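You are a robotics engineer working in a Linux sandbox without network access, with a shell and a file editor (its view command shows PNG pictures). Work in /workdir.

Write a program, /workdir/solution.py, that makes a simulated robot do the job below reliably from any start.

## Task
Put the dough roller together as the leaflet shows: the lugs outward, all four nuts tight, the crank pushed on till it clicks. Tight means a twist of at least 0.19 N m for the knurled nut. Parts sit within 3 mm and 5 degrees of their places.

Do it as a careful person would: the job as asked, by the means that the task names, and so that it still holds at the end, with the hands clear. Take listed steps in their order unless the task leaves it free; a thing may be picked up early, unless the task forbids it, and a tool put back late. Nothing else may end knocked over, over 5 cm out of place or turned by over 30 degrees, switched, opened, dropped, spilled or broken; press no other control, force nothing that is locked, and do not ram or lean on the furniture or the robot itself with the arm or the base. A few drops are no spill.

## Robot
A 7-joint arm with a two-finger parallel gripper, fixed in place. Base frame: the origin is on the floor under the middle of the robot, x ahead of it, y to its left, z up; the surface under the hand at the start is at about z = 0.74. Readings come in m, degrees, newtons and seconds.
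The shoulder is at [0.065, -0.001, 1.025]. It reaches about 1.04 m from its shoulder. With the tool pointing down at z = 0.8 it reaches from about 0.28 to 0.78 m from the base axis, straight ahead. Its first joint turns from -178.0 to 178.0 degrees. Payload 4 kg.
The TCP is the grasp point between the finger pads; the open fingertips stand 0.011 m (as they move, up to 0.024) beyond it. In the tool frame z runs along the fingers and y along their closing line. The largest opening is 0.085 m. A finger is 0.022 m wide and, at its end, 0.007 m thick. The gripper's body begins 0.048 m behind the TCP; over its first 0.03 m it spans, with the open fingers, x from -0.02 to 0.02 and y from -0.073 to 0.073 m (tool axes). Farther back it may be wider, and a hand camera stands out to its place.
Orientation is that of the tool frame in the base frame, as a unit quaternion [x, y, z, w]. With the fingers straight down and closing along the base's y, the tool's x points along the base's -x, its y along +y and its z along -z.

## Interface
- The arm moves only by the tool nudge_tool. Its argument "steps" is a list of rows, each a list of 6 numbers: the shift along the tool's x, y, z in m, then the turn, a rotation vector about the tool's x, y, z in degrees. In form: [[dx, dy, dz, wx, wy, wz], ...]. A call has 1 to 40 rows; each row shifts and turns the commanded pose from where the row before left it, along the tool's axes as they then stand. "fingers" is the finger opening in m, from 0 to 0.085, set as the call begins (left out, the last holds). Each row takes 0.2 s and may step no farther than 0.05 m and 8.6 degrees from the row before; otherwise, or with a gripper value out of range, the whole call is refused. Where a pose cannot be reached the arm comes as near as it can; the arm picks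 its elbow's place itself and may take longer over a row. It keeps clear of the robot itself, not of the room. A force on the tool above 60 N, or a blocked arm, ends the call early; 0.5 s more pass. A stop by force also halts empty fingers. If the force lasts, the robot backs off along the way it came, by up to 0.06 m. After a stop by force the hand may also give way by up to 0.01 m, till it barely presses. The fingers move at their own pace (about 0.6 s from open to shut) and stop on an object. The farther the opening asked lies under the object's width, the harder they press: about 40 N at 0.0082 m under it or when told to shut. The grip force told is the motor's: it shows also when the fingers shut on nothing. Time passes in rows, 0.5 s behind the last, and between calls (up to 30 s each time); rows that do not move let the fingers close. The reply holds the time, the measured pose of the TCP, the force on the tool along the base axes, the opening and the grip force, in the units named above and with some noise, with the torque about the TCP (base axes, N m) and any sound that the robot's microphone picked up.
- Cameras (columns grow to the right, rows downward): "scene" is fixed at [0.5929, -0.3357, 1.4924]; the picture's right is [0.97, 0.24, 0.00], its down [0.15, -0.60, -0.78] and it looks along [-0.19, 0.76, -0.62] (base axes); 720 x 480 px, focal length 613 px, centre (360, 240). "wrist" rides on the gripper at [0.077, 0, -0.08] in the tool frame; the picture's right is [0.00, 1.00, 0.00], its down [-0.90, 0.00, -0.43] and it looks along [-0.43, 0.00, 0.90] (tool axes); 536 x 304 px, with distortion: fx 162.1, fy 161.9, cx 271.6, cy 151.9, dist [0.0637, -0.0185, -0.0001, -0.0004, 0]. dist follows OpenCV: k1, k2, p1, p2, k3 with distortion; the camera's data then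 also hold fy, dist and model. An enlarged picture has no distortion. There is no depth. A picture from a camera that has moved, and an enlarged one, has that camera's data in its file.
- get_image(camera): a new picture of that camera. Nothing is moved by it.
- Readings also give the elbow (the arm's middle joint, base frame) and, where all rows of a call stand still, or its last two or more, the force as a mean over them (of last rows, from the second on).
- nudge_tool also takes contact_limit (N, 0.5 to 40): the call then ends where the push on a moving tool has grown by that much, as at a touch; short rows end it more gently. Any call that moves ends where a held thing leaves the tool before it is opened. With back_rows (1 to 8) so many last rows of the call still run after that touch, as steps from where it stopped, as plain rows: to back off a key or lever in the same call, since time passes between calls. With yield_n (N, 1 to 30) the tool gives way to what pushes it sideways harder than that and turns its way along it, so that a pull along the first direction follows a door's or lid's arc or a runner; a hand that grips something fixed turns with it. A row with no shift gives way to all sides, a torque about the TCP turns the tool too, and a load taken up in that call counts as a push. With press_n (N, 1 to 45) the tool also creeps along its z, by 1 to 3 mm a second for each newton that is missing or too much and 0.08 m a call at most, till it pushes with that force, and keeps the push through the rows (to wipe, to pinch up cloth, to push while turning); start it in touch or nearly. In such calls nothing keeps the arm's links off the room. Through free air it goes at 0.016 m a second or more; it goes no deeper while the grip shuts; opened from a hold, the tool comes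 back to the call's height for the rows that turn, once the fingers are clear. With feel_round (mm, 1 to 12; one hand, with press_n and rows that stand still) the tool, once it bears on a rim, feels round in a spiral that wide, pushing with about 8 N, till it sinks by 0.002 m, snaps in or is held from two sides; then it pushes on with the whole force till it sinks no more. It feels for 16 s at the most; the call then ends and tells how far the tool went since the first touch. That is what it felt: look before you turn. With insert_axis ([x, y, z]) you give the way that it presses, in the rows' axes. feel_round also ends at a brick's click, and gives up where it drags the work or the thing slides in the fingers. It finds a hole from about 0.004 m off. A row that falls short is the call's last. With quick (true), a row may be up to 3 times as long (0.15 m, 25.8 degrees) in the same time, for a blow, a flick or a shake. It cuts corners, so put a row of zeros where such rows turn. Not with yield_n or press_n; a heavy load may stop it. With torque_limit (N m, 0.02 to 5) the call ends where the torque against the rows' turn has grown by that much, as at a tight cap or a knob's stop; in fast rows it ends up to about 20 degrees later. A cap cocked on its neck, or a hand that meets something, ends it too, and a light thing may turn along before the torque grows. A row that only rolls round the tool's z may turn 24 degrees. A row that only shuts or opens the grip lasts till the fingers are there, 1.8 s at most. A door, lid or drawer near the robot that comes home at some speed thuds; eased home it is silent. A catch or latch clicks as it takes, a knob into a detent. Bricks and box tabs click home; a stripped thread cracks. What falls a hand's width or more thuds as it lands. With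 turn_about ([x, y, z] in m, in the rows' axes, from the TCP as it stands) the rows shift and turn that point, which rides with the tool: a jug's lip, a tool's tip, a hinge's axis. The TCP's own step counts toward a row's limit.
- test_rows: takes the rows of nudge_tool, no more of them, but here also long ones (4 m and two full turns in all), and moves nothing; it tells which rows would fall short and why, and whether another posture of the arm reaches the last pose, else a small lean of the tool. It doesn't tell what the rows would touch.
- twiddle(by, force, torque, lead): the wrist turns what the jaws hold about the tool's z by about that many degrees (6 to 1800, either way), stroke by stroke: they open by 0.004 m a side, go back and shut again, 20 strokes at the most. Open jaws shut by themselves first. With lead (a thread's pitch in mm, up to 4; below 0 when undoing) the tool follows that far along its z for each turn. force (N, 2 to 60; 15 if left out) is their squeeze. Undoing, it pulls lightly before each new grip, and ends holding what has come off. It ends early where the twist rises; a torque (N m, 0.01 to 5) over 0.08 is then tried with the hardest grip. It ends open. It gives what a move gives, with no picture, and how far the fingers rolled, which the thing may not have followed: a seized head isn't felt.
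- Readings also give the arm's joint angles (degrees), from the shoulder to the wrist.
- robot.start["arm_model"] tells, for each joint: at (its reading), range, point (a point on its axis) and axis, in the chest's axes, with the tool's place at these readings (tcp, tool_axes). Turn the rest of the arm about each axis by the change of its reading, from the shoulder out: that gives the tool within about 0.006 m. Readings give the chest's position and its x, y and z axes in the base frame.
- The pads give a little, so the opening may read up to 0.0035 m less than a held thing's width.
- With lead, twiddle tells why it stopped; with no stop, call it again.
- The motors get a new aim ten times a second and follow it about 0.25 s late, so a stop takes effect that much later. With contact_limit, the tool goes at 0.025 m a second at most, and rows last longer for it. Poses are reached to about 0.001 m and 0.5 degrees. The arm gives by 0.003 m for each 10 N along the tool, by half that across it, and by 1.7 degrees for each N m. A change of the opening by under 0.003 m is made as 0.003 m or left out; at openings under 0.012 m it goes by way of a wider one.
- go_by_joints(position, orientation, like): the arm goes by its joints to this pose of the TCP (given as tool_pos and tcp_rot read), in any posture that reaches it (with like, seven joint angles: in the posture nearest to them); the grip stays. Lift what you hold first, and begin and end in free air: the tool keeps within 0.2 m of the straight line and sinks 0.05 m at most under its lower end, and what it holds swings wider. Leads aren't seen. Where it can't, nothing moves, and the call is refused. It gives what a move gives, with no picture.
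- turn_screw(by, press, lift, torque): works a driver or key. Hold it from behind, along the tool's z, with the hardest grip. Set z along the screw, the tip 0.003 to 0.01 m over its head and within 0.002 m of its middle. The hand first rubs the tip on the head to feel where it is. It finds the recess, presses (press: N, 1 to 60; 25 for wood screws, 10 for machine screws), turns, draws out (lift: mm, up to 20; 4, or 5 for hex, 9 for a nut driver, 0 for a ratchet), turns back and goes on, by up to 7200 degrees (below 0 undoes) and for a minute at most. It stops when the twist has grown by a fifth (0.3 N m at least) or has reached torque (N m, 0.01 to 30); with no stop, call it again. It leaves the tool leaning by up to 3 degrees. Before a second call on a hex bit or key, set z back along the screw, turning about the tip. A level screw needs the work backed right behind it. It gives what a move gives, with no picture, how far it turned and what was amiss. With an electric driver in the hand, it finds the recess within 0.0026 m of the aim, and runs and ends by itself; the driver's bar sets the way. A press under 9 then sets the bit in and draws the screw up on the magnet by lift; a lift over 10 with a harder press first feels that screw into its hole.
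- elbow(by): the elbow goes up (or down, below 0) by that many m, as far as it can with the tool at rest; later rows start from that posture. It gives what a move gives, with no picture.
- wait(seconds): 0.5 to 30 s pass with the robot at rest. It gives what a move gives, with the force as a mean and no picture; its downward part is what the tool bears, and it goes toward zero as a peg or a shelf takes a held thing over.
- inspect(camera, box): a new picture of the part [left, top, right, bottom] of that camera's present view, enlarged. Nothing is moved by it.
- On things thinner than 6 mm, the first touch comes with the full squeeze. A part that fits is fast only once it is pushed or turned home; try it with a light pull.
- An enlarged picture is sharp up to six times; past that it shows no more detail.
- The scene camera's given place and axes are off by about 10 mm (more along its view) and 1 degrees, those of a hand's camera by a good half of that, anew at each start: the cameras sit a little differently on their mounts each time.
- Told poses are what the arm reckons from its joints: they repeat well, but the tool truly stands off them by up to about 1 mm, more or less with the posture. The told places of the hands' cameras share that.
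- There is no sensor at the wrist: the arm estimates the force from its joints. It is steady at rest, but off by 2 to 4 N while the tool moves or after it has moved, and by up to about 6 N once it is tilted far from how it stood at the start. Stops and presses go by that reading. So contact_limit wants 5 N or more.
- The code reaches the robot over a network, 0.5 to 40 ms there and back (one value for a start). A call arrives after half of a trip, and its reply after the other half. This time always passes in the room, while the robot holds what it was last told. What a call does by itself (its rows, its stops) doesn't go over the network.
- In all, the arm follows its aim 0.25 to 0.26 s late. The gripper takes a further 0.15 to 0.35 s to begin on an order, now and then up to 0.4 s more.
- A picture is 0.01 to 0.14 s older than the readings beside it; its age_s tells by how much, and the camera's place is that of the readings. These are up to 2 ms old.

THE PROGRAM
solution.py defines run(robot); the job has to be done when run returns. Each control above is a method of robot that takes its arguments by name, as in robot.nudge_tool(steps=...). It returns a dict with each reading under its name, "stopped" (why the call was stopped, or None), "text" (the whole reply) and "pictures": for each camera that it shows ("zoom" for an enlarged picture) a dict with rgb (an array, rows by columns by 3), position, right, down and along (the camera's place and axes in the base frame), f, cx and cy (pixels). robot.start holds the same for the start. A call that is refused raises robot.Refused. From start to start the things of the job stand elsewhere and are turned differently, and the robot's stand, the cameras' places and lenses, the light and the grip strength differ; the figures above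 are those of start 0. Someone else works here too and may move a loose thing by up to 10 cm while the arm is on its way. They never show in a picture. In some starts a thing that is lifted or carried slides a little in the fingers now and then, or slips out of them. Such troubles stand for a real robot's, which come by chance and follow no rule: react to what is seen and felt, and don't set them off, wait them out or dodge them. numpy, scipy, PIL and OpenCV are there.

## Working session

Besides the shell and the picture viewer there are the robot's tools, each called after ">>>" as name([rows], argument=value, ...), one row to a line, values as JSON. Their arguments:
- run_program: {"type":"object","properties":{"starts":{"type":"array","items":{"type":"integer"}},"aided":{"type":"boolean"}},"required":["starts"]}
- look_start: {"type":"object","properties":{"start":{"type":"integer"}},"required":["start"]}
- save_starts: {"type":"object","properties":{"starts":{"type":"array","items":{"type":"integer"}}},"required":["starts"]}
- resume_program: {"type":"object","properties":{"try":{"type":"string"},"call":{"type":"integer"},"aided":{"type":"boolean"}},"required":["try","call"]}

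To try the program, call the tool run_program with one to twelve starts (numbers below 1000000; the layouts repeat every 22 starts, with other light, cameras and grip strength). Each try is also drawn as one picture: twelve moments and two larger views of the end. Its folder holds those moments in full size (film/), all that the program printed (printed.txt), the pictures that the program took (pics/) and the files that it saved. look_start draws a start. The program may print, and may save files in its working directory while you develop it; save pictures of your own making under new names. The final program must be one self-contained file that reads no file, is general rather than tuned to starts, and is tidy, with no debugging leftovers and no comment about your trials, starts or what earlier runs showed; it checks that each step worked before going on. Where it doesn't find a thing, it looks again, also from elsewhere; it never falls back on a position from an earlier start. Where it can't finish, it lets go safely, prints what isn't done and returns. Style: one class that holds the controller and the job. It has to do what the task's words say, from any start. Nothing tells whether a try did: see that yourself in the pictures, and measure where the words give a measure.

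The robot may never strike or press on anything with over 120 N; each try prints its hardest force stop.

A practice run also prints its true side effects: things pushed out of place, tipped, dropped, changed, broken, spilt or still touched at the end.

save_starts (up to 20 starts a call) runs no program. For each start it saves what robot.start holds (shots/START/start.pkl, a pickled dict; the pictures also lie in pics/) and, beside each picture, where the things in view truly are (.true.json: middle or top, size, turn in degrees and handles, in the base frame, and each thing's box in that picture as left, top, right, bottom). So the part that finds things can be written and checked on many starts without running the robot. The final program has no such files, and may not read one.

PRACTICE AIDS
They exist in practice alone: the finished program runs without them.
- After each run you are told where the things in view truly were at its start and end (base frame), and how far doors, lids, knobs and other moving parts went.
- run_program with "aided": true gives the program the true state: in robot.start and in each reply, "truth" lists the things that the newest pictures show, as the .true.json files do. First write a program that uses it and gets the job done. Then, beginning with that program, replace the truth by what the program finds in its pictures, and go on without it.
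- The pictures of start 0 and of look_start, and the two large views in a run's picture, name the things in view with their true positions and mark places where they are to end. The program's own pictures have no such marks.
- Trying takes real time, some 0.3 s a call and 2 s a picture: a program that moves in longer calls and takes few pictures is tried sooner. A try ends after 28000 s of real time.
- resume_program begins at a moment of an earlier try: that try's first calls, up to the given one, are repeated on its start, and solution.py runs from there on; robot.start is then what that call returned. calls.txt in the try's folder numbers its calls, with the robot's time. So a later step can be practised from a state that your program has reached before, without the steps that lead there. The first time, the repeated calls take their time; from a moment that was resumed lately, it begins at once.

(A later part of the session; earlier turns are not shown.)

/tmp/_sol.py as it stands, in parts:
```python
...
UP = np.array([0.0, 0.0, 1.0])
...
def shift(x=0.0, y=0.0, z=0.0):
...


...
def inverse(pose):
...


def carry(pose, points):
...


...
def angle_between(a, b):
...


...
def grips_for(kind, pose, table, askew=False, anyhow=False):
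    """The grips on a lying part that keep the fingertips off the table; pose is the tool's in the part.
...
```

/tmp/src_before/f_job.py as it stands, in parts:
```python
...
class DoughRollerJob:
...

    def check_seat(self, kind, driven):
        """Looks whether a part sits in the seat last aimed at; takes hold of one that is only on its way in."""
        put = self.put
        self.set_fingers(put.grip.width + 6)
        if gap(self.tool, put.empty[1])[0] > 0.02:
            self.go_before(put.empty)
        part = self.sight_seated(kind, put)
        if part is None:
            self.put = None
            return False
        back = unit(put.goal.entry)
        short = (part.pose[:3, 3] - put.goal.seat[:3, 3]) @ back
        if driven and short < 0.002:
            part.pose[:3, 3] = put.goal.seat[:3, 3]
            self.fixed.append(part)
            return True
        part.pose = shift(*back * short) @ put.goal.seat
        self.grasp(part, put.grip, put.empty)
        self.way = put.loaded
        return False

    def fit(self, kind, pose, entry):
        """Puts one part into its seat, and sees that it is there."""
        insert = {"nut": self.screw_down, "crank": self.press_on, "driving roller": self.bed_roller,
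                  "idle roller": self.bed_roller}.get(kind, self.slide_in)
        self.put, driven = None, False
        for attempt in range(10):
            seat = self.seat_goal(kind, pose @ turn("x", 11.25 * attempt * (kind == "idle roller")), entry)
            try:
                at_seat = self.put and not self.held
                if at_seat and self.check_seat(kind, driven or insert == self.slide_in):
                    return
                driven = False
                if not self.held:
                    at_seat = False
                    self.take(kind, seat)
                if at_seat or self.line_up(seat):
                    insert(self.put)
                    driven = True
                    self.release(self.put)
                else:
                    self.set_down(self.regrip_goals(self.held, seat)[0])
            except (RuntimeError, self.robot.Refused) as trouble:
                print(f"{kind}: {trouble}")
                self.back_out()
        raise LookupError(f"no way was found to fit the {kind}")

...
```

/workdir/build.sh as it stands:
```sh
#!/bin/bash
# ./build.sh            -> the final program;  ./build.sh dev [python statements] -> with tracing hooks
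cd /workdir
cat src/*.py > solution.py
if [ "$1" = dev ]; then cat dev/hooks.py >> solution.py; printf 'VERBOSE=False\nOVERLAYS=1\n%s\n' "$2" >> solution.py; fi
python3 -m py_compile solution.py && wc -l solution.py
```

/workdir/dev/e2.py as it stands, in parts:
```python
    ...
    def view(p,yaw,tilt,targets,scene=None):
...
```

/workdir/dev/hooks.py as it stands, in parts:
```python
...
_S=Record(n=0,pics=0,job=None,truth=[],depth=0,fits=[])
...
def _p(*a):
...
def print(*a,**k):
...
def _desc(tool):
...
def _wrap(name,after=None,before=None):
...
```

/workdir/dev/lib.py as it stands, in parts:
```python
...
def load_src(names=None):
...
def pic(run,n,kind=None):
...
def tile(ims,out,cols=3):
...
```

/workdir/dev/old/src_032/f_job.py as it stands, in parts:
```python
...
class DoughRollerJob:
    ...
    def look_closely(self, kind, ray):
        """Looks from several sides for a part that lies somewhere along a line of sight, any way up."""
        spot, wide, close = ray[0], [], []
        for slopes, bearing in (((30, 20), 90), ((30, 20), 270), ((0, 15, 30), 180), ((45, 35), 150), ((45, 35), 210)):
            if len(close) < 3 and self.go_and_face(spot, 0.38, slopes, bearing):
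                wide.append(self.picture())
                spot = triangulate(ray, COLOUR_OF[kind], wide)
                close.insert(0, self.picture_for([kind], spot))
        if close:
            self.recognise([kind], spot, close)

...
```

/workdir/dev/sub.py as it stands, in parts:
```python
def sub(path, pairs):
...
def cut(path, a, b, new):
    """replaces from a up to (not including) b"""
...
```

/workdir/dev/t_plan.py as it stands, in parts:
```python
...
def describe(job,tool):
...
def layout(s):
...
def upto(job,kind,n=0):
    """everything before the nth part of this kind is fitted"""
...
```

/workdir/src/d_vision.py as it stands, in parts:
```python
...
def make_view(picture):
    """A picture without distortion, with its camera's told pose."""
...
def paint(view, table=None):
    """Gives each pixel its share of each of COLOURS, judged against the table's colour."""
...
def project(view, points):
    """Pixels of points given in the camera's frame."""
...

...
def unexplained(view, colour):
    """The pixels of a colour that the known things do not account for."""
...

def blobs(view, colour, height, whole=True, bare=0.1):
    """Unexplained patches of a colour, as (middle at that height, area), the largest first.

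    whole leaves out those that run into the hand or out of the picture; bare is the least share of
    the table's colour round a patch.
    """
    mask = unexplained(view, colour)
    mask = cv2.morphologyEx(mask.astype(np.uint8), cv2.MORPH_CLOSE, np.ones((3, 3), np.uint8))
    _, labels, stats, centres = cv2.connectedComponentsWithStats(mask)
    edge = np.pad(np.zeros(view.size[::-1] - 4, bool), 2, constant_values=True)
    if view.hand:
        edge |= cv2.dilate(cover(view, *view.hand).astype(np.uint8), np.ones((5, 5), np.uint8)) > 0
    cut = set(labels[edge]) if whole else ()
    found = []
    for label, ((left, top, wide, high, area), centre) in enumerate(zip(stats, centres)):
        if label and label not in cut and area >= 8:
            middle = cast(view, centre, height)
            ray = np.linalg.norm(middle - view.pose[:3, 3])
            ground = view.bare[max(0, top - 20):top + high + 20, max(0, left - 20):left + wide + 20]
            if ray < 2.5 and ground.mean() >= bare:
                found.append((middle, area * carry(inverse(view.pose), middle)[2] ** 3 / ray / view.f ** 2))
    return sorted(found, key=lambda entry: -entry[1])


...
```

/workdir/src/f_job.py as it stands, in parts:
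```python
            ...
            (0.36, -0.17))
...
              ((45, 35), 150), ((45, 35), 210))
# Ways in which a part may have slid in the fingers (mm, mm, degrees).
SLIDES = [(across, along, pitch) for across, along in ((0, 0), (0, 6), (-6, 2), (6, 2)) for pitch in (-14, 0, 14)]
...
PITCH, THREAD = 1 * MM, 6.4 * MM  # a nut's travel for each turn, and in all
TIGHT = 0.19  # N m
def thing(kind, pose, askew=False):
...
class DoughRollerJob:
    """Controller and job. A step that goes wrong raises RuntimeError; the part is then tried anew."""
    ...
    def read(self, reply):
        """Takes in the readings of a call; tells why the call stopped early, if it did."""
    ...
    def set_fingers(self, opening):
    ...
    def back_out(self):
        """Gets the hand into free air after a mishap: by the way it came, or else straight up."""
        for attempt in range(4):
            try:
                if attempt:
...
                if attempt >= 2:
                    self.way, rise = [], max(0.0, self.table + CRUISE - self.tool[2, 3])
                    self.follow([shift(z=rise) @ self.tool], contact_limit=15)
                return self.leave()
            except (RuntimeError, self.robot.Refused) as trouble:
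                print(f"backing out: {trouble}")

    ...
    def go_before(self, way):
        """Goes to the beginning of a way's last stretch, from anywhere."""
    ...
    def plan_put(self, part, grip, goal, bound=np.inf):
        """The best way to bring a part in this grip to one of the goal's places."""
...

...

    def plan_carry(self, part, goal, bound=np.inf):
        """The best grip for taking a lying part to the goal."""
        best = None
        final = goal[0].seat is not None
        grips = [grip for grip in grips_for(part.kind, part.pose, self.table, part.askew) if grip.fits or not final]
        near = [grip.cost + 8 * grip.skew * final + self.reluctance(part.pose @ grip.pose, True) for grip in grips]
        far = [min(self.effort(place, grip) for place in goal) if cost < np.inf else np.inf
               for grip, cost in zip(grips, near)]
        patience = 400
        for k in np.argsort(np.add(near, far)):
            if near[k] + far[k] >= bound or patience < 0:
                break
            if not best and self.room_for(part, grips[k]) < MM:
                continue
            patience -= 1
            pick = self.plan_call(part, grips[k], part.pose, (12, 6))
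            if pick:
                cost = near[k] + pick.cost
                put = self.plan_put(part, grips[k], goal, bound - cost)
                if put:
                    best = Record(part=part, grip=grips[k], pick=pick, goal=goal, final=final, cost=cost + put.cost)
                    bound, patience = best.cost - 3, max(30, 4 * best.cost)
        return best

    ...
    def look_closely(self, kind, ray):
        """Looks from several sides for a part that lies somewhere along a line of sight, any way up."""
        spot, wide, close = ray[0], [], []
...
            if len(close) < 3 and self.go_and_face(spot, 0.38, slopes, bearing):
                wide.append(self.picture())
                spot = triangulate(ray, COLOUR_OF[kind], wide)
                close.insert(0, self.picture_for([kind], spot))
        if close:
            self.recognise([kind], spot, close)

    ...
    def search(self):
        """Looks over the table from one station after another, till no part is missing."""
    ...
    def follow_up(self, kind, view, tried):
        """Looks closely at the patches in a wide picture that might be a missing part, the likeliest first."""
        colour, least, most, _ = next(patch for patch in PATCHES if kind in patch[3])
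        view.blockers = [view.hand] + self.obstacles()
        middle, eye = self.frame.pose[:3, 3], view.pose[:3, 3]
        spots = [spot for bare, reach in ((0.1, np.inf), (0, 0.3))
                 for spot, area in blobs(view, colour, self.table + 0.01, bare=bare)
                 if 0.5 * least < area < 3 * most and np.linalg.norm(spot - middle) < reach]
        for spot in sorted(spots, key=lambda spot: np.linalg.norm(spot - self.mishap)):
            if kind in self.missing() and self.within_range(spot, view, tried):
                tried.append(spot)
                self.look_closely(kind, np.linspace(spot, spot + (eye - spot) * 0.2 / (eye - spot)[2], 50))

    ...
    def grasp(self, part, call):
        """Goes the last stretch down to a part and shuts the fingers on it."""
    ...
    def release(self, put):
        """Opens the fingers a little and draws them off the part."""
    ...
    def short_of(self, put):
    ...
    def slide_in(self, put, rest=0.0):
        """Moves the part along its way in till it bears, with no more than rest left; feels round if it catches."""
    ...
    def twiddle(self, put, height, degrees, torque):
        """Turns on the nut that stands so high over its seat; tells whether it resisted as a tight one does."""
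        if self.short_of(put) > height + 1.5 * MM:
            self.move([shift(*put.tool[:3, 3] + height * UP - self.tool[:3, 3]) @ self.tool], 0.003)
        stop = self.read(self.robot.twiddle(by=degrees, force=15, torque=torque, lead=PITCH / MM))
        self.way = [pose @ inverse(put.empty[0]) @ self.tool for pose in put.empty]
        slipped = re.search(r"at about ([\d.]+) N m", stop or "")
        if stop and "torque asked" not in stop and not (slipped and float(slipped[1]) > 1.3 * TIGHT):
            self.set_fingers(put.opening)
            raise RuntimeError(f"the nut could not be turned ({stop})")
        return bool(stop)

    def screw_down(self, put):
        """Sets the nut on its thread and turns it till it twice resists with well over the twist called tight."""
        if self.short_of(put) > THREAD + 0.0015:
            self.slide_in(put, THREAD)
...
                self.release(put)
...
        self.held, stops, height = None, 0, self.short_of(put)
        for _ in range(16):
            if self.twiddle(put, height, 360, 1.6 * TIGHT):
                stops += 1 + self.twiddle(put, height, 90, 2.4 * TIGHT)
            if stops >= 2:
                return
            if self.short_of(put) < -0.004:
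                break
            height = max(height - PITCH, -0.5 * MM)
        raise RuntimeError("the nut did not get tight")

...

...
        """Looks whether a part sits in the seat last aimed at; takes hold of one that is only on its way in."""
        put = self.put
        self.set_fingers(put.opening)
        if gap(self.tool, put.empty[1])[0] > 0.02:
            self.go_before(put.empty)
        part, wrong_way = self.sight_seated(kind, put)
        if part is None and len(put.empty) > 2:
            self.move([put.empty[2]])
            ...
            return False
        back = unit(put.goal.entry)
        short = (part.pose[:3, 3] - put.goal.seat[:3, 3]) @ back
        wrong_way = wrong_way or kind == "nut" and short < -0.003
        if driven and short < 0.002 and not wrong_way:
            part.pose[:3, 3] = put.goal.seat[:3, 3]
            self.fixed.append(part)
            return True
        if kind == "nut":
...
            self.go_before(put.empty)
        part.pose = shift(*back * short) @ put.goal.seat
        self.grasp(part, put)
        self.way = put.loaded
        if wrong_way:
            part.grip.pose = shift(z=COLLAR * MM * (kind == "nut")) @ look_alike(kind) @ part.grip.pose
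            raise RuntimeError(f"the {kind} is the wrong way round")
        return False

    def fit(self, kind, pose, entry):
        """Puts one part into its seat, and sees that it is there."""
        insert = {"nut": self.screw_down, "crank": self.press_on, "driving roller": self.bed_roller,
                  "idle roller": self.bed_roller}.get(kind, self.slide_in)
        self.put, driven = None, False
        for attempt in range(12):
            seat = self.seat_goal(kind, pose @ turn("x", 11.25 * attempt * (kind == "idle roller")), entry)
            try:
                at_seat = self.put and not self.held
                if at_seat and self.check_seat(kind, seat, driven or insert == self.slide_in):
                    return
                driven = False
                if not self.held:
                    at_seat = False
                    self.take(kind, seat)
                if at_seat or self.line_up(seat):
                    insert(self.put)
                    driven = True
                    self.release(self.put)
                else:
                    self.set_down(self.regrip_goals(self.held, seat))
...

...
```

>>> resume_program(try="033_start3009", call=452, aided=true)

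```text
start 3009: the program ran to its end; ended at 949 s after 6 calls; force stops 0; side effects: none; picture: runs/036_start3009/film.png
truly, at the start (base frame, m): brass bush middle [0.357, 0.155, 0.75], turned 105.0 degrees; brass bush middle [0.582, 0.055, 0.75], turned 61.0 degrees; spacer block middle [0.662, 0.435, 0.763], turned -80.0 degrees; spacer block middle [0.494, 0.264, 0.763], turned 111.0 degrees; pressure block middle [0.47, 0.188, 0.75], turned -97.0 degrees; pressure block middle [0.734, 0.305, 0.75], turned 75.0 degrees; driving roller middle [0.17, 0.631, 0.774], turned -147.0 degrees; idle roller middle [0.235, 0.696, 0.774], turned -147.0 degrees; bearing bridge middle [0.163, 0.484, 0.746], turned -139.0 degrees; bearing bridge middle [0.242, 0.292, 0.746], turned -113.0 degrees; knurled nut middle [0.509, 0.095, 0.748], turned -140.0 degrees; knurled nut middle [0.577, 0.184, 0.748], turned -91.0 degrees; knurled nut middle [0.154, 0.428, 0.748], turned 115.0 degrees; knurled nut middle [0.329, 0.274, 0.748], turned 120.0 degrees; crank middle [0.582, 0.34, 0.752], turned 53.0 degrees
truly, at the end (base frame, m): brass bush middle [0.457, 0.307, 0.82], turned -45.0 degrees; spacer block middle [0.307, 0.457, 0.853], turned 135.0 degrees; spacer block middle [0.457, 0.307, 0.853], turned -45.0 degrees; pressure block middle [0.307, 0.457, 0.886], turned 135.0 degrees; pressure block middle [0.457, 0.307, 0.886], turned -45.0 degrees; driving roller middle [0.395, 0.369, 0.829], turned 45.0 degrees; idle roller middle [0.382, 0.382, 0.875], turned -135.0 degrees; bearing bridge middle [0.313, 0.451, 0.902], turned -45.0 degrees; bearing bridge middle [0.451, 0.314, 0.902], turned -45.0 degrees; knurled nut middle [0.509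, 0.095, 0.748], turned -140.0 degrees; knurled nut middle [0.577, 0.184, 0.748], turned -91.0 degrees; knurled nut middle [0.334, 0.471, 0.917], turned -180.0 degrees; knurled nut middle [0.329, 0.274, 0.748], turned 120.0 degrees; crank middle [0.582, 0.34, 0.752], turned 53.0 degrees; leaflet middle [0.477, 0.711, 0.873], turned -40.0 degrees; roller cradle middle [0.197, 0.671, 0.758], turned -56.0 degrees
clock: 944.3
tool_pos: [0.3352, 0.4704, 0.9366]
tcp_rot: [0.924, -0.382, -0.007, -0.01]
wrist_force: [-1.7, 1.1, 1.2]
mean force: [-1.66, 0.9, 1.18]
torque: [-0.01, -0.36, -0.19]
opening: 0.0383
grip_force: 0.0
joint angles: [66.4, 36.3, 13.1, 76.3, -9.5, 67.5, -97.1]
elbow: [0.1648, 0.2271, 1.363]
chest position: [0.0, -0.0001, 1.0247]
chest axes: [[1.0, 0.0, 0.0], [0.0, 1.0, 0.0], [0.0, 0.0, 1.0]]
fingers rolled: 360.0
strokes: 4
clock: 945.0
tool_pos: [0.3352, 0.4704, 0.9366]
tcp_rot: [0.924, -0.382, -0.007, -0.01]
wrist_force: [-1.6, 1.0, 1.2]
mean force: [-1.66, 1.07, 1.2]
torque: [-0.01, -0.35, -0.19]
opening: 0.0383
grip_force: 0.1
joint angles: [66.4, 36.3, 13.1, 76.3, -9.5, 67.5, -97.1]
elbow: [0.1648, 0.2271, 1.363]
joints allow a turn about the tool's z of: [110.0, -320.0]
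chest position: [0.0, -0.0001, 1.0247]
chest axes: [[1.0, 0.0, 0.0], [0.0, 1.0, 0.0], [0.0, 0.0, 1.0]]
every row is in reach
clock: 946.6
tool_pos: [0.3356, 0.4688, 0.9867]
tcp_rot: [0.924, -0.383, -0.007, -0.01]
wrist_force: [0.3, 1.2, -0.7]
torque: [0.04, -0.07, -0.23]
opening: 0.0383
grip_force: 0.0
joint angles: [66.3, 33.9, 13.5, 71.0, -8.8, 75.0, -97.8]
elbow: [0.16, 0.2142, 1.3729]
joints allow a turn about the tool's z of: [100.0, -310.0]
chest position: [0.0, -0.0001, 1.0247]
chest axes: [[1.0, 0.0, 0.0], [0.0, 1.0, 0.0], [0.0, 0.0, 1.0]]
[66.3, 33.9, 13.5, 71.0, -8.8, 75.0, -97.8] [0.3354, 0.4688, 0.9863] None
[66.3, 33.9, 13.5, 71.0, -8.8, 75.0, -97.8] [0.3354, 0.4688, 0.9864] None
[66.3, 33.9, 13.5, 71.0, -8.8, 75.0, -97.8] [0.3354, 0.4689, 0.9864] None
```

```bash
cd /workdir && cp -r src dev/old/src_032 && cat dev/sub.py && python3 - <<'E'
import sys; sys.path.insert(0,'dev')
from sub import sub
sub('src/f_job.py',[
('''            try:
                if attempt >= 2:
                    self.way, rise''','''            try:
                if attempt:
                    self.read(self.robot.elbow(by=0.3))
                if attempt >= 2:
                    self.way, rise'''),
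('''        for slopes, bearing in (((30, 20), 90), ((30, 20), 270), ((0, 15, 30), 180), ((45, 35), 150), ((45, 35), 210)):
''','''        for slopes, bearing in VIEWPOINTS:
'''),
('''# Ways in which a part may have slid''','''# From where to look closely at a spot: slopes and a bearing, as go_and_face takes them.
VIEWPOINTS = (((30, 20), 90), ((30, 20), 270), ((0, 15, 30), 180), ((35, 25), 50), ((35, 25), 310), ((20, 30), 0),
              ((45, 35), 150), ((45, 35), 210))
# Ways in which a part may have slid'''),
('''1.3 * TIGHT):
            raise''','''1.3 * TIGHT):
            self.set_fingers(put.opening)
            raise'''),
('''            self.slide_in(put, THREAD)
''','''            self.slide_in(put, THREAD)
            if angle_between(self.tool[:3, 2], -UP) > 7:
                self.release(put)
                raise RuntimeError("the nut needs a straighter grip to be turned")
'''),
('''    def plan_carry(self, part, goal, bound=np.inf):''','''    def plan_turning(self, nut, seat):
        """The way to a nut on its stud with the hand as nearly along the stud as may be."""
        grips = sorted((grip for grip in grips_for("nut", seat[0].pose, self.table) if grip.fits),
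                       key=lambda grip: grip.cost + 8 * grip.skew)
        return next(filter(None, (self.plan_put(nut, grip, seat) for grip in grips[::4])), None)

    def plan_carry(self, part, goal, bound=np.inf):'''),
('''    def check_seat(self, kind, driven):''','''    def check_seat(self, kind, seat, driven):'''),
('''        part.pose = shift(*back * short) @ put.goal.seat
        self.grasp(part, put)''','''        if kind == "nut":
            put = self.put = self.plan_turning(part, seat) or put
            self.go_before(put.empty)
        part.pose = shift(*back * short) @ put.goal.seat
        self.grasp(part, put)'''),
('''self.check_seat(kind, driven or''','''self.check_seat(kind, seat, driven or'''),
])
E
grep -h "settled" -B3 runs/03[0-2]*/log.txt | grep -A3 "^$" >/dev/null; python3 - <<'E'
import glob,re,collections
C=collections.Counter()
for f in glob.glob('/workdir/runs/03[0-2]*/log.txt'):
    L=open(f).read().split('\n'); kind=None
    for l in L:
        m=re.search(r'choose (\w+)',l)
        if m: kind=m[1]
        m=re.search(r'settled .* lean (\d+)',l)
        if m and kind=='nut': C[int(m[1])]+=1
print(sorted(C.items()))
E
```

```text
def sub(path, pairs):
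    s=open('/workdir/'+path).read()
    for a,b in pairs:
        assert s.count(a)==1,(s.count(a),a)
        s=s.replace(a,b)
    open('/workdir/'+path,'w').write(s)
def cut(path, a, b, new):
    """replaces from a up to (not including) b"""
    s=open('/workdir/'+path).read()
    assert s.count(a)==1,(s.count(a),a)
    i=s.index(a); j=s.index(b,i+1) if b else len(s)
    open('/workdir/'+path,'w').write(s[:i]+new+s[j:])
[(0, 65), (1, 40), (2, 14), (3, 16), (10, 4), (21, 1)]
```

```bash
cd /workdir && cat dev/t_col.py | head -40; sed -n 1,60p dev/t_plan.py
```

```text
import sys,pickle; sys.path.insert(0,'/workdir/dev')
from lib import *
globals().update(load_src())
from t_lying import view_of
run=sys.argv[1]; d='runs/'+run; SS=pickle.load(open(d+'/states.pkl','rb'))
ns=sorted({int(os.path.basename(g).split('_')[0]) for g in glob.glob(d+'/pics/*.png')})
rows=[]
for k in map(int,sys.argv[2:]):
    v=view_of(run,SS[k],k,ns); print(k,'table',np.round(SS[k]['table_colour'],2),'->',np.round(v.table,2),v.rgb[150,290],v.rgb[200,270])
    g=lambda a:np.dstack([(a*255).astype(np.uint8)]*3)
    rows.append(np.hstack([v.rgb,g(v.colours[...,4]),g(v.colours[...,3])]))
from PIL import Image
Image.fromarray(np.vstack(rows)).save('dev/m.png')
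"""offline planning over the saved layouts, from the truth"""
import sys,time,pickle; sys.path.insert(0,'/workdir/dev')
from lib import *
globals().update(load_src())
F=pickle.load(open('dev/frames.pkl','rb'))
KIND={'brass bush':'bush','spacer block':'spacer','pressure block':'pressure block','knurled nut':'nut','bearing bridge':'bridge','crank':'crank','driving roller':'driving roller','idle roller':'idle roller','roller cradle':'cradle'}
def true_pose(t):
    k=KIND[t['name']]; c=t['centre']; y=t['yaw']
    if k in BLOCKS: return shift(c[0],c[1],.74)@turn('z',y)@shift(-.009)
    if k in ('nut','bridge','cradle'): return shift(c[0],c[1],.74)@turn('z',y)
    if k in ROLLERS: return shift(c[0],c[1],.774)@turn('z',y+90)@shift(-.019*(k=='driving roller'))
    return shift(c[0],c[1],.752)@turn('z',y-90)@shift(*-shape_of('crank').middle)
def describe(job,tool):
    j=posture(job.arm,tool); z=job.frame.pose[:3,:3].T@-tool[:3,2]
    return f"lean {angle_between(tool[:3,2],-UP):.0f}->{heading(z):.0f} j4 {j[3]:.0f} j6 {j[5]:.0f} j7 {j[6]:.0f}"
class Fake: pass
def layout(s):
    r=Fake(); r.start=pickle.load(open(f'shots/{s}/start.pkl','rb'))
    job=DoughRollerJob(r)
    P=F[s].copy(); P=shift(*P[:2,3],.74)@turn('z',45*round(heading(P[:3,0])/45))
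    job.frame=thing('frame',P); job.fixed=[job.frame,thing('leaflet',P@shift(-.28,.2))]
    job.ground=list(carry(P,job.frame.shape.vertices)[:,:2])
    T={}
    for c in ('scene','wrist'):
        for t in json.load(open(f'shots/{s}/pics/000_{c}.true.json'))['things']: T[tuple(np.round(t['centre'],3))]=t
    for t in T.values():
        k=KIND[t['name']]
        if k=='cradle': continue
        job.loose.append(thing(k,true_pose(t))); job.ground.append(np.array(t['centre'][:2]))
        if k=='driving roller': job.fixed.append(thing('cradle',true_pose(t)@shift(0,.045,-.034)))
    return job
def upto(job,kind,n=0):
    """everything before the nth part of this kind is fitted"""
    for k in STEPS:
        for i,(pose,entry) in enumerate(seats_for(k)):
            if k==kind and i==n: return job.seat_goal(k,pose,entry)
            job.fixed.append(thing(k,job.frame.pose@pose))
        job.loose=[p for p in job.loose if p.kind!=k]
def play(s,only=STEPS):
    job=layout(s); P=job.frame.pose
    print('== start',s)
    for kind in STEPS:
        for pose,entry in seats_for(kind):
            place=P@pose
            seat=job.seat_goal(kind,pose,entry)
            if kind not in only: job.loose=[p for p in job.loose if p.kind!=kind]
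            for it in range(4):
                if not any(p.kind==kind for p in job.loose): break
                t0=time.time(); plan=job.choose(kind,seat)
                if plan is None: print(f'  {kind}: NO PLAN {time.time()-t0:.1f}s',[(carry(inverse(P),p.pose[:3,3])[:2].round(3),np.hypot(*(p.pose[:2,3]-(.06,0))).round(2)) for p in job.loose if p.kind==kind]); break
                put=job.plan_put(plan.part,plan.grip,plan.goal)
                print(f"  {kind:15s} {'seat ' if plan.final else 'STAGE'} w{plan.grip.width:.0f} cost {plan.cost:.0f} | pick r{np.hypot(*(plan.part.pose[:2,3]-(.06,0))):.2f} {describe(job,plan.pick.tool)} c{plan.pick.cost:.0f} | put {describe(job,put.tool)} c{put.cost:.0f} | {time.time()-t0:.1f}s",flush=True)
                plan.part.pose=put.place; plan.part.regrips+=1
                if plan.final:
                    job.loose=[p for p in job.loose if p is not plan.part]; break
            job.fixed.append(thing(kind,place))
if __name__=='__main__' and len(sys.argv)>1:
    only=[a for a in sys.argv[1:] if not a.isdigit()] or STEPS
    for s in [int(a) for a in sys.argv[1:] if a.isdigit()]: play(s,only)
```

```bash
cd /workdir && sed -i 's/for grip in grips\[::4\])), None)/for grip in grips)), None)/' src/f_job.py && cat > dev/t_turn.py <<'E'
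import sys; sys.path.insert(0,'/workdir/dev'); sys.argv=sys.argv[:1]
from t_plan import *
for s in range(22):
    out=[]
    for n in range(4):
        job=layout(s); seat=upto(job,'nut',n); nut=thing('nut',seat[0].pose); t=time.time()
        put=job.plan_turning(nut,seat)
        out.append(put and f"{describe(job,put.tool)} c{put.cost:.0f} o{put.opening:.0f} {time.time()-t:.1f}s")
    print(s,out)
E
python3 dev/t_turn.py; sed -n 1,25p dev/t_lying.py
```

```text
0 ['lean 0->-165 j4 58 j6 77 j7 87 c1 o32 0.2s', 'lean 0->-165 j4 73 j6 69 j7 85 c1 o32 0.1s', 'lean 0->165 j4 81 j6 66 j7 76 c0 o32 0.1s', 'lean 0->165 j4 66 j6 73 j7 76 c0 o32 0.1s']
1 ['lean 0->-165 j4 71 j6 71 j7 85 c1 o32 0.1s', 'lean 0->-165 j4 83 j6 65 j7 83 c0 o32 0.1s', 'lean 0->165 j4 91 j6 61 j7 76 c0 o32 0.1s', 'lean 0->165 j4 79 j6 67 j7 76 c0 o32 0.1s']
2 ['lean 0->180 j4 89 j6 62 j7 73 c1 o32 0.1s', 'lean 0->-165 j4 100 j6 58 j7 85 c1 o32 0.1s', 'lean 0->165 j4 104 j6 57 j7 82 c0 o32 0.1s', 'lean 0->165 j4 93 j6 61 j7 81 c0 o32 0.1s']
3 ['lean 0->-165 j4 66 j6 73 j7 81 c0 o32 0.1s', 'lean 0->-165 j4 79 j6 66 j7 78 c0 o32 0.1s', 'lean 0->-180 j4 91 j6 61 j7 85 c0 o32 0.1s', 'lean 0->-180 j4 79 j6 67 j7 85 c1 o32 0.1s']
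4 ['lean 0->-165 j4 70 j6 71 j7 85 c1 o32 0.1s', 'lean 0->-165 j4 83 j6 65 j7 83 c0 o32 0.1s', 'lean 0->165 j4 91 j6 62 j7 76 c0 o32 0.1s', 'lean 0->165 j4 78 j6 67 j7 75 c0 o32 0.1s']
5 ['lean 0->180 j4 66 j6 73 j7 75 c0 o32 0.1s', 'lean 0->180 j4 80 j6 66 j7 73 c1 o32 0.1s', 'lean 0->165 j4 84 j6 64 j7 80 c0 o32 0.1s', 'lean 0->165 j4 71 j6 71 j7 80 c0 o32 0.1s']
6 ['lean 0->165 j4 78 j6 67 j7 80 c0 o32 0.1s', 'lean 0->165 j4 90 j6 62 j7 81 c0 o32 0.1s', 'lean 0->150 j4 78 j6 67 j7 87 c1 o32 0.1s', 'lean 0->150 j4 65 j6 73 j7 84 c0 o32 0.1s']
7 ['lean 0->150 j4 89 j6 62 j7 79 c0 o32 0.1s', 'lean 0->150 j4 100 j6 58 j7 81 c0 o32 0.1s', 'lean 0->135 j4 78 j6 67 j7 86 c1 o32 0.1s', 'lean 0->135 j4 67 j6 72 j7 82 c0 o32 0.1s']
8 ['lean 0->180 j4 79 j6 67 j7 85 c1 o32 0.1s', 'lean 0->180 j4 92 j6 61 j7 85 c0 o32 0.1s', 'lean 0->150 j4 87 j6 63 j7 78 c0 o32 0.1s', 'lean 0->150 j4 75 j6 69 j7 76 c0 o32 0.1s']
9 ['lean 0->-150 j4 68 j6 72 j7 76 c0 o32 0.1s', 'lean 0->-135 j4 78 j6 67 j7 86 c1 o32 0.1s', 'lean 0->-165 j4 103 j6 57 j7 75 c1 o32 0.1s', 'lean 0->-165 j4 94 j6 60 j7 78 c0 o32 0.1s']
10 ['lean 0->135 j4 83 j6 65 j7 82 c0 o32 0.1s', 'lean 0->135 j4 93 j6 61 j7 86 c1 o32 0.1s', 'lean 0->120 j4 57 j6 77 j7 85 c0 o32 0.1s', 'lean 0->120 j4 45 j6 83 j7 81 c0 o32 0.1s']
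11 ['lean 0->180 j4 65 j6 73 j7 81 c0 o32 0.1s', 'lean 0->180 j4 79 j6 67 j7 80 c0 o32 0.1s', 'lean 0->165 j4 79 j6 67 j7 86 c1 o32 0.1s', 'lean 0->165 j4 64 j6 74 j7 85 c1 o32 0.1s']
12 ['lean 0->180 j4 77 j6 67 j7 81 c0 o32 0.1s', 'lean 0->180 j4 90 j6 62 j7 80 c0 o32 0.1s', 'lean 0->150 j4 89 j6 62 j7 73 c1 o32 0.1s', 'lean 0->165 j4 76 j6 68 j7 87 c1 o32 0.1s']
13 ['lean 0->180 j4 66 j6 73 j7 75 c0 o32 0.1s', 'lean 0->180 j4 80 j6 66 j7 74 c1 o32 0.1s', 'lean 0->165 j4 84 j6 64 j7 80 c0 o32 0.1s', 'lean 0->165 j4 71 j6 70 j7 80 c0 o32 0.1s']
14 ['lean 0->165 j4 67 j6 72 j7 77 c0 o32 0.1s', 'lean 0->165 j4 81 j6 66 j7 78 c0 o32 0.1s', 'lean 0->150 j4 71 j6 70 j7 83 c0 o32 0.1s', 'lean 0->150 j4 55 j6 78 j7 81 c0 o32 0.1s']
15 ['lean 0->-165 j4 74 j6 69 j7 84 c0 o32 0.1s', 'lean 0->-165 j4 86 j6 63 j7 81 c0 o32 0.1s', 'lean 0->165 j4 95 j6 60 j7 74 c1 o32 0.1s', 'lean 0->165 j4 83 j6 65 j7 74 c1 o32 0.1s']
16 ['lean 0->-150 j4 43 j6 84 j7 83 c0 o32 0.1s', 'lean 0->-150 j4 59 j6 76 j7 80 c0 o32 0.1s', 'lean 0->-165 j4 85 j6 64 j7 82 c0 o32 0.1s', 'lean 0->-165 j4 72 j6 70 j7 84 c0 o32 0.1s']
17 ['lean 0->180 j4 75 j6 69 j7 76 c0 o32 0.1s', 'lean 0->180 j4 87 j6 63 j7 74 c1 o32 0.1s', 'lean 0->165 j4 91 j6 62 j7 82 c0 o32 0.1s', 'lean 0->165 j4 78 j6 67 j7 81 c0 o32 0.1s']
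18 ['lean 10->-75 j4 35 j6 79 j7 154 c14 o32 4.2s', 'lean 0->-150 j4 30 j6 91 j7 78 c3 o32 0.1s', 'lean 0->-165 j4 69 j6 71 j7 78 c0 o32 0.1s', 'lean 0->-165 j4 54 j6 78 j7 81 c0 o32 0.1s']
19 ['lean 0->180 j4 64 j6 73 j7 81 c0 o32 0.1s', 'lean 0->180 j4 79 j6 67 j7 80 c0 o32 0.1s', 'lean 0->165 j4 79 j6 67 j7 86 c1 o32 0.1s', 'lean 0->165 j4 64 j6 74 j7 85 c1 o32 0.1s']
import sys,pickle,time,re; sys.path.insert(0,'/workdir/dev')
from lib import *
globals().update(load_src())
def view_of(run,S,k,ns):
    p=pic(run,ns[k])
    view=paint(make_view(p),S['table_colour']); view.pose,view.tool=S['pose'],S['tool']
    view.hand=(hand_shape(S['opening'],False),view.tool)
    return view
if __name__=='__main__':
  rows=[]
  for d in sorted(glob.glob('runs/029_*')+glob.glob('runs/030_*')+glob.glob('runs/027_*')):
    run=os.path.basename(d); SS=pickle.load(open(d+'/states.pkl','rb'))
    ns=sorted({int(os.path.basename(g).split('_')[0]) for g in glob.glob(d+'/pics/*.png')})
    for l in open(d+'/log.txt'):
        m=re.match(r'\[\s*\d+\|\s*(\d+)\] sight_lying (\w+) (\[.*?\])',l)
        if not m: continue
        k=int(m[1]); S=SS[k]; kind,pose0=S['call'][1]; marks=eval(m[3])
        if max(marks[:2])>0.5: rows.append(None); continue
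        view=view_of(run,S,k,ns)
        view.blockers=[view.hand]+[(shape_of(a),b) for a,b in S['fixed']+S['loose'] if not np.allclose(b[:3,3],pose0[:3,3],atol=.004)]
        sh=shape_of(kind); pose,mark=fit_lying(sh,pose0,[view],np.array([4,3,2,1,.6])*MM); c=colour_match(sh,pose,view)
        n=len(visible_edges(sh,pose,view).index)
        print(run,k,kind,m[2],'mark %.2f colour %.2f share %.2f n %d'%(mark,c,(mark*(n+10)/max(n,1))**2/max(c,1e-3),n),marks[:2],l[l.find('err'):].strip()[:26],flush=True)
  print(len(rows),'others with mark > .5')Traceback (most recent call last):
  File "/workdir/dev/t_turn.py", line 6, in <module>
    job=layout(s); seat=upto(job,'nut',n); nut=thing('nut',seat[0].pose); t=time.time()
  File "/workdir/dev/t_plan.py", line 20, in layout
    P=F[s].copy(); P=shift(*P[:2,3],.74)@turn('z',45*round(heading(P[:3,0])/45))
      ~^^^
KeyError: 20
```

```bash
cd /workdir && python3 - <<'E'
import sys; sys.path.insert(0,'dev')
from sub import sub,cut
cut('src/f_job.py','    def plan_turning(self, nut, seat):','    def plan_carry(','''    def plan_turning(self, nut, seat):
        """The best way to a nut on its stud, in a grip chosen anew; the seat's turns stand in for the grip's."""
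        grips = [grip for grip in grips_for("nut", seat[0].pose, self.table) if grip.fits and grip.pose[1, 1] > 0.99]
        puts = filter(None, (self.plan_put(nut, grip, seat) for grip in grips))
        return min(puts, key=lambda put: put.cost + put.grip.cost + put.grip.skew, default=None)

''')
sub('src/f_job.py',[("-UP) > 7:","-UP) > 12:")])
sub('src/d_vision.py',[
('''def blobs(view, colour, height, whole=True, bare=0.1):
    """Unexplained patches of a colour, as (middle at that height, area), the largest first.

    whole leaves out those that run into the hand or out of the picture; bare is the least share of
    the table's colour round a patch.
    """
    mask = unexplained(view, colour)
''','''def tabletop(view):
    """The pixels inside the table's outline, as far as its colour shows that."""
    kernel = np.ones((7, 7), np.uint8)
    _, labels, stats, _ = cv2.connectedComponentsWithStats(cv2.erode(view.bare.astype(np.uint8), kernel))
    rows, columns = np.nonzero((stats[labels, cv2.CC_STAT_AREA] > 1500) & (labels > 0))
    mask = np.zeros(labels.shape, np.uint8)
    if len(rows):
        cv2.fillConvexPoly(mask, cv2.convexHull(np.column_stack([columns, rows]).astype(np.int32)), 1)
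    return mask > 0


def blobs(view, colour, height, whole=True, bare=0.1, within=True):
    """Unexplained patches of a colour, as (middle at that height, area), the largest first.

    whole leaves out those that run into the hand or out of the picture; bare is the least share of
    the table's colour round a patch; within are the pixels that count.
    """
    mask = unexplained(view, colour) & within
''')])
E
sed -i 's/for s in range(22)/for s in (0,10,16,18)/' dev/t_turn.py; python3 dev/t_turn.py
cat > dev/t_top.py <<'E'
import sys,pickle; sys.path.insert(0,'/workdir/dev')
from lib import *
globals().update(load_src())
ims=[]
for run,ns in (('033_start3000',[228,233,295,310,323,432,560,573]),('033_start3002',[435,439,452,456,474]),('033_start3010',[640,674]),('033_start3005',[5])):
  for n in ns:
    v=paint(make_view(pic(run,n))); m=tabletop(v); im=v.rgb.copy()
    cs,_=cv2.findContours(m.astype(np.uint8),cv2.RETR_LIST,cv2.CHAIN_APPROX_NONE); cv2.drawContours(im,cs,-1,(255,0,255),1)
    for colour,least,most in (('pale',2e-4,4e-3),('black',1.3e-4,1.6e-3)):
      for w,col,r in ((True,(255,255,0),8),(m,(0,255,255),11)):
        for spot,area in blobs(v,colour,.75,within=w):
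            if .5*least<area<3*most and np.linalg.norm(spot-v.pose[:3,3])<.62:
                p=project(v,carry(inverse(v.pose),spot)); cv2.circle(im,tuple(map(int,p)),r,col,1)
    ims.append(im)
tile(ims,'/workdir/dev/m.png',4)
E
python3 dev/t_top.py
```

```text
0 ['lean 0->-165 j4 58 j6 77 j7 87 c1 o32 0.9s', 'lean 0->-165 j4 73 j6 69 j7 85 c1 o32 0.9s', 'lean 0->165 j4 81 j6 66 j7 76 c0 o32 0.9s', 'lean 0->165 j4 66 j6 73 j7 76 c0 o32 1.1s']
10 ['lean 0->135 j4 83 j6 65 j7 82 c0 o32 1.0s', 'lean 0->135 j4 93 j6 61 j7 86 c1 o32 0.9s', 'lean 0->120 j4 57 j6 77 j7 85 c0 o32 0.9s', 'lean 0->120 j4 45 j6 83 j7 81 c0 o32 0.9s']
16 ['lean 0->-150 j4 43 j6 84 j7 83 c0 o32 0.7s', 'lean 0->-150 j4 59 j6 76 j7 80 c0 o32 0.8s', 'lean 0->-165 j4 85 j6 64 j7 82 c0 o32 0.9s', 'lean 0->-165 j4 72 j6 70 j7 84 c0 o32 1.0s']
18 ['lean 10->-30 j4 36 j6 79 j7 24 c11 o32 0.6s', 'lean 0->-150 j4 30 j6 91 j7 78 c3 o32 0.6s', 'lean 0->-165 j4 69 j6 71 j7 78 c0 o32 0.9s', 'lean 0->-165 j4 54 j6 78 j7 81 c0 o32 0.9s']
```

View /workdir/dev/m.png

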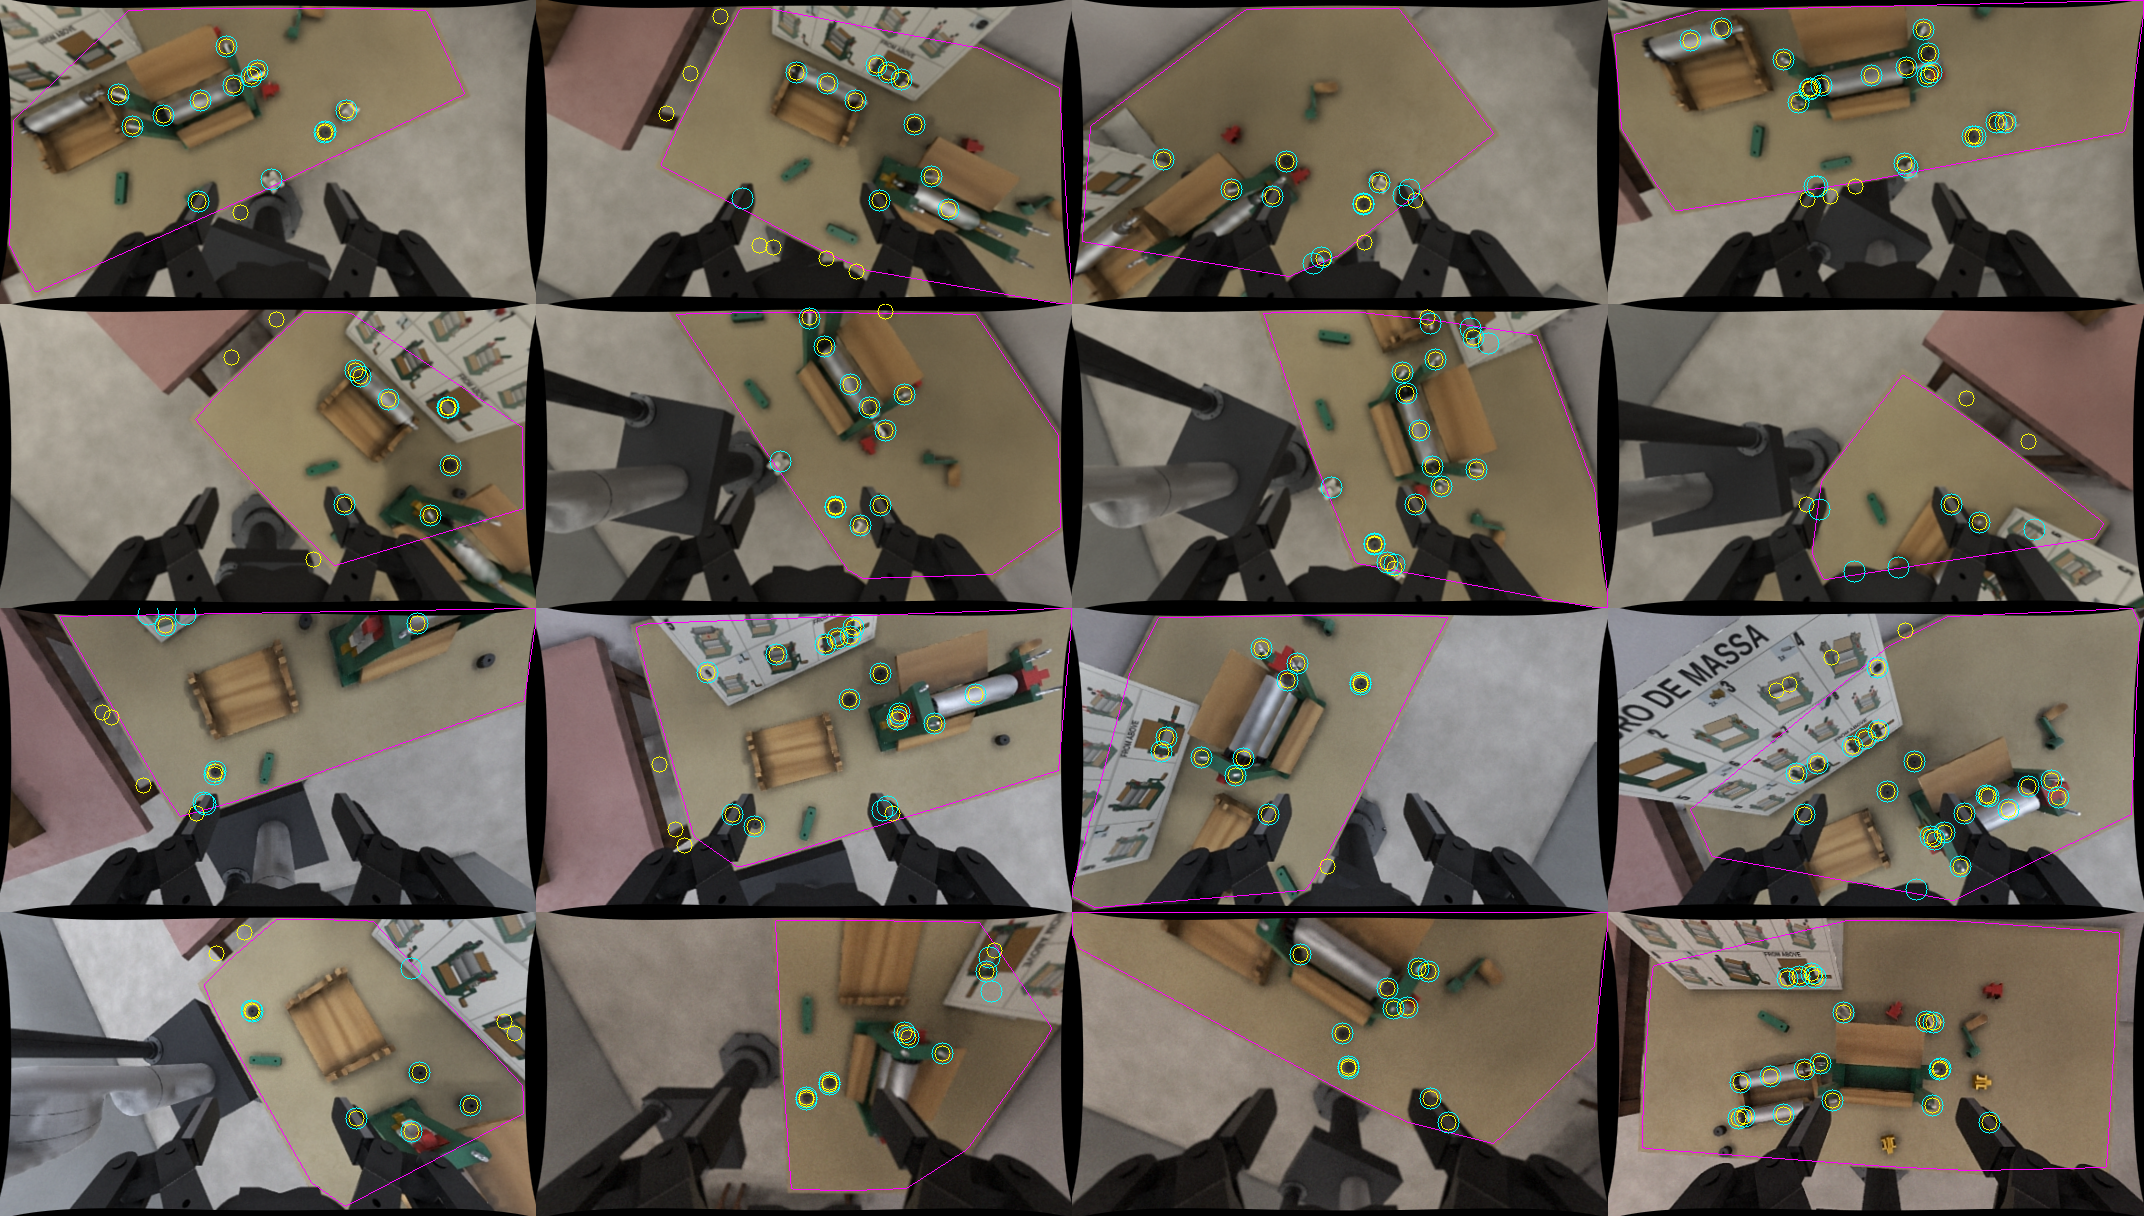

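```bash
cd /workdir && python3 - <<'E'
import sys; sys.path.insert(0,'dev')
from sub import sub,cut
sub('src/f_job.py',[('''        spots = [spot for bare, reach in ((0.1, np.inf), (0, 0.3))
                 for spot, area in blobs(view, colour, self.table + 0.01, bare=bare)
''','''        spots = [spot for bare, within, reach in ((0.1, tabletop(view), np.inf), (0, True, 0.3))
                 for spot, area in blobs(view, colour, self.table + 0.01, bare=bare, within=within)
''')])
E
cat > /tmp/force.py <<'E'
_sd=DoughRollerJob.screw_down
_S.forced=0
def _screw(self,put):
    if self.short_of(put) > THREAD + 0.0015 and _S.forced<2:
        _S.forced+=1; self.slide_in(put, THREAD); self.release(put); raise RuntimeError('FORCED regrip')
    return _sd(self,put)
DoughRollerJob.screw_down=_screw
_wrap('plan_turning',lambda self,r,*a:_p('plan_turning',r and _desc(r.tool),f'{_S.cpu:.1f}s'))
E
./build.sh dev "$(cat /tmp/force.py)"
```

```text
2234 solution.py
```

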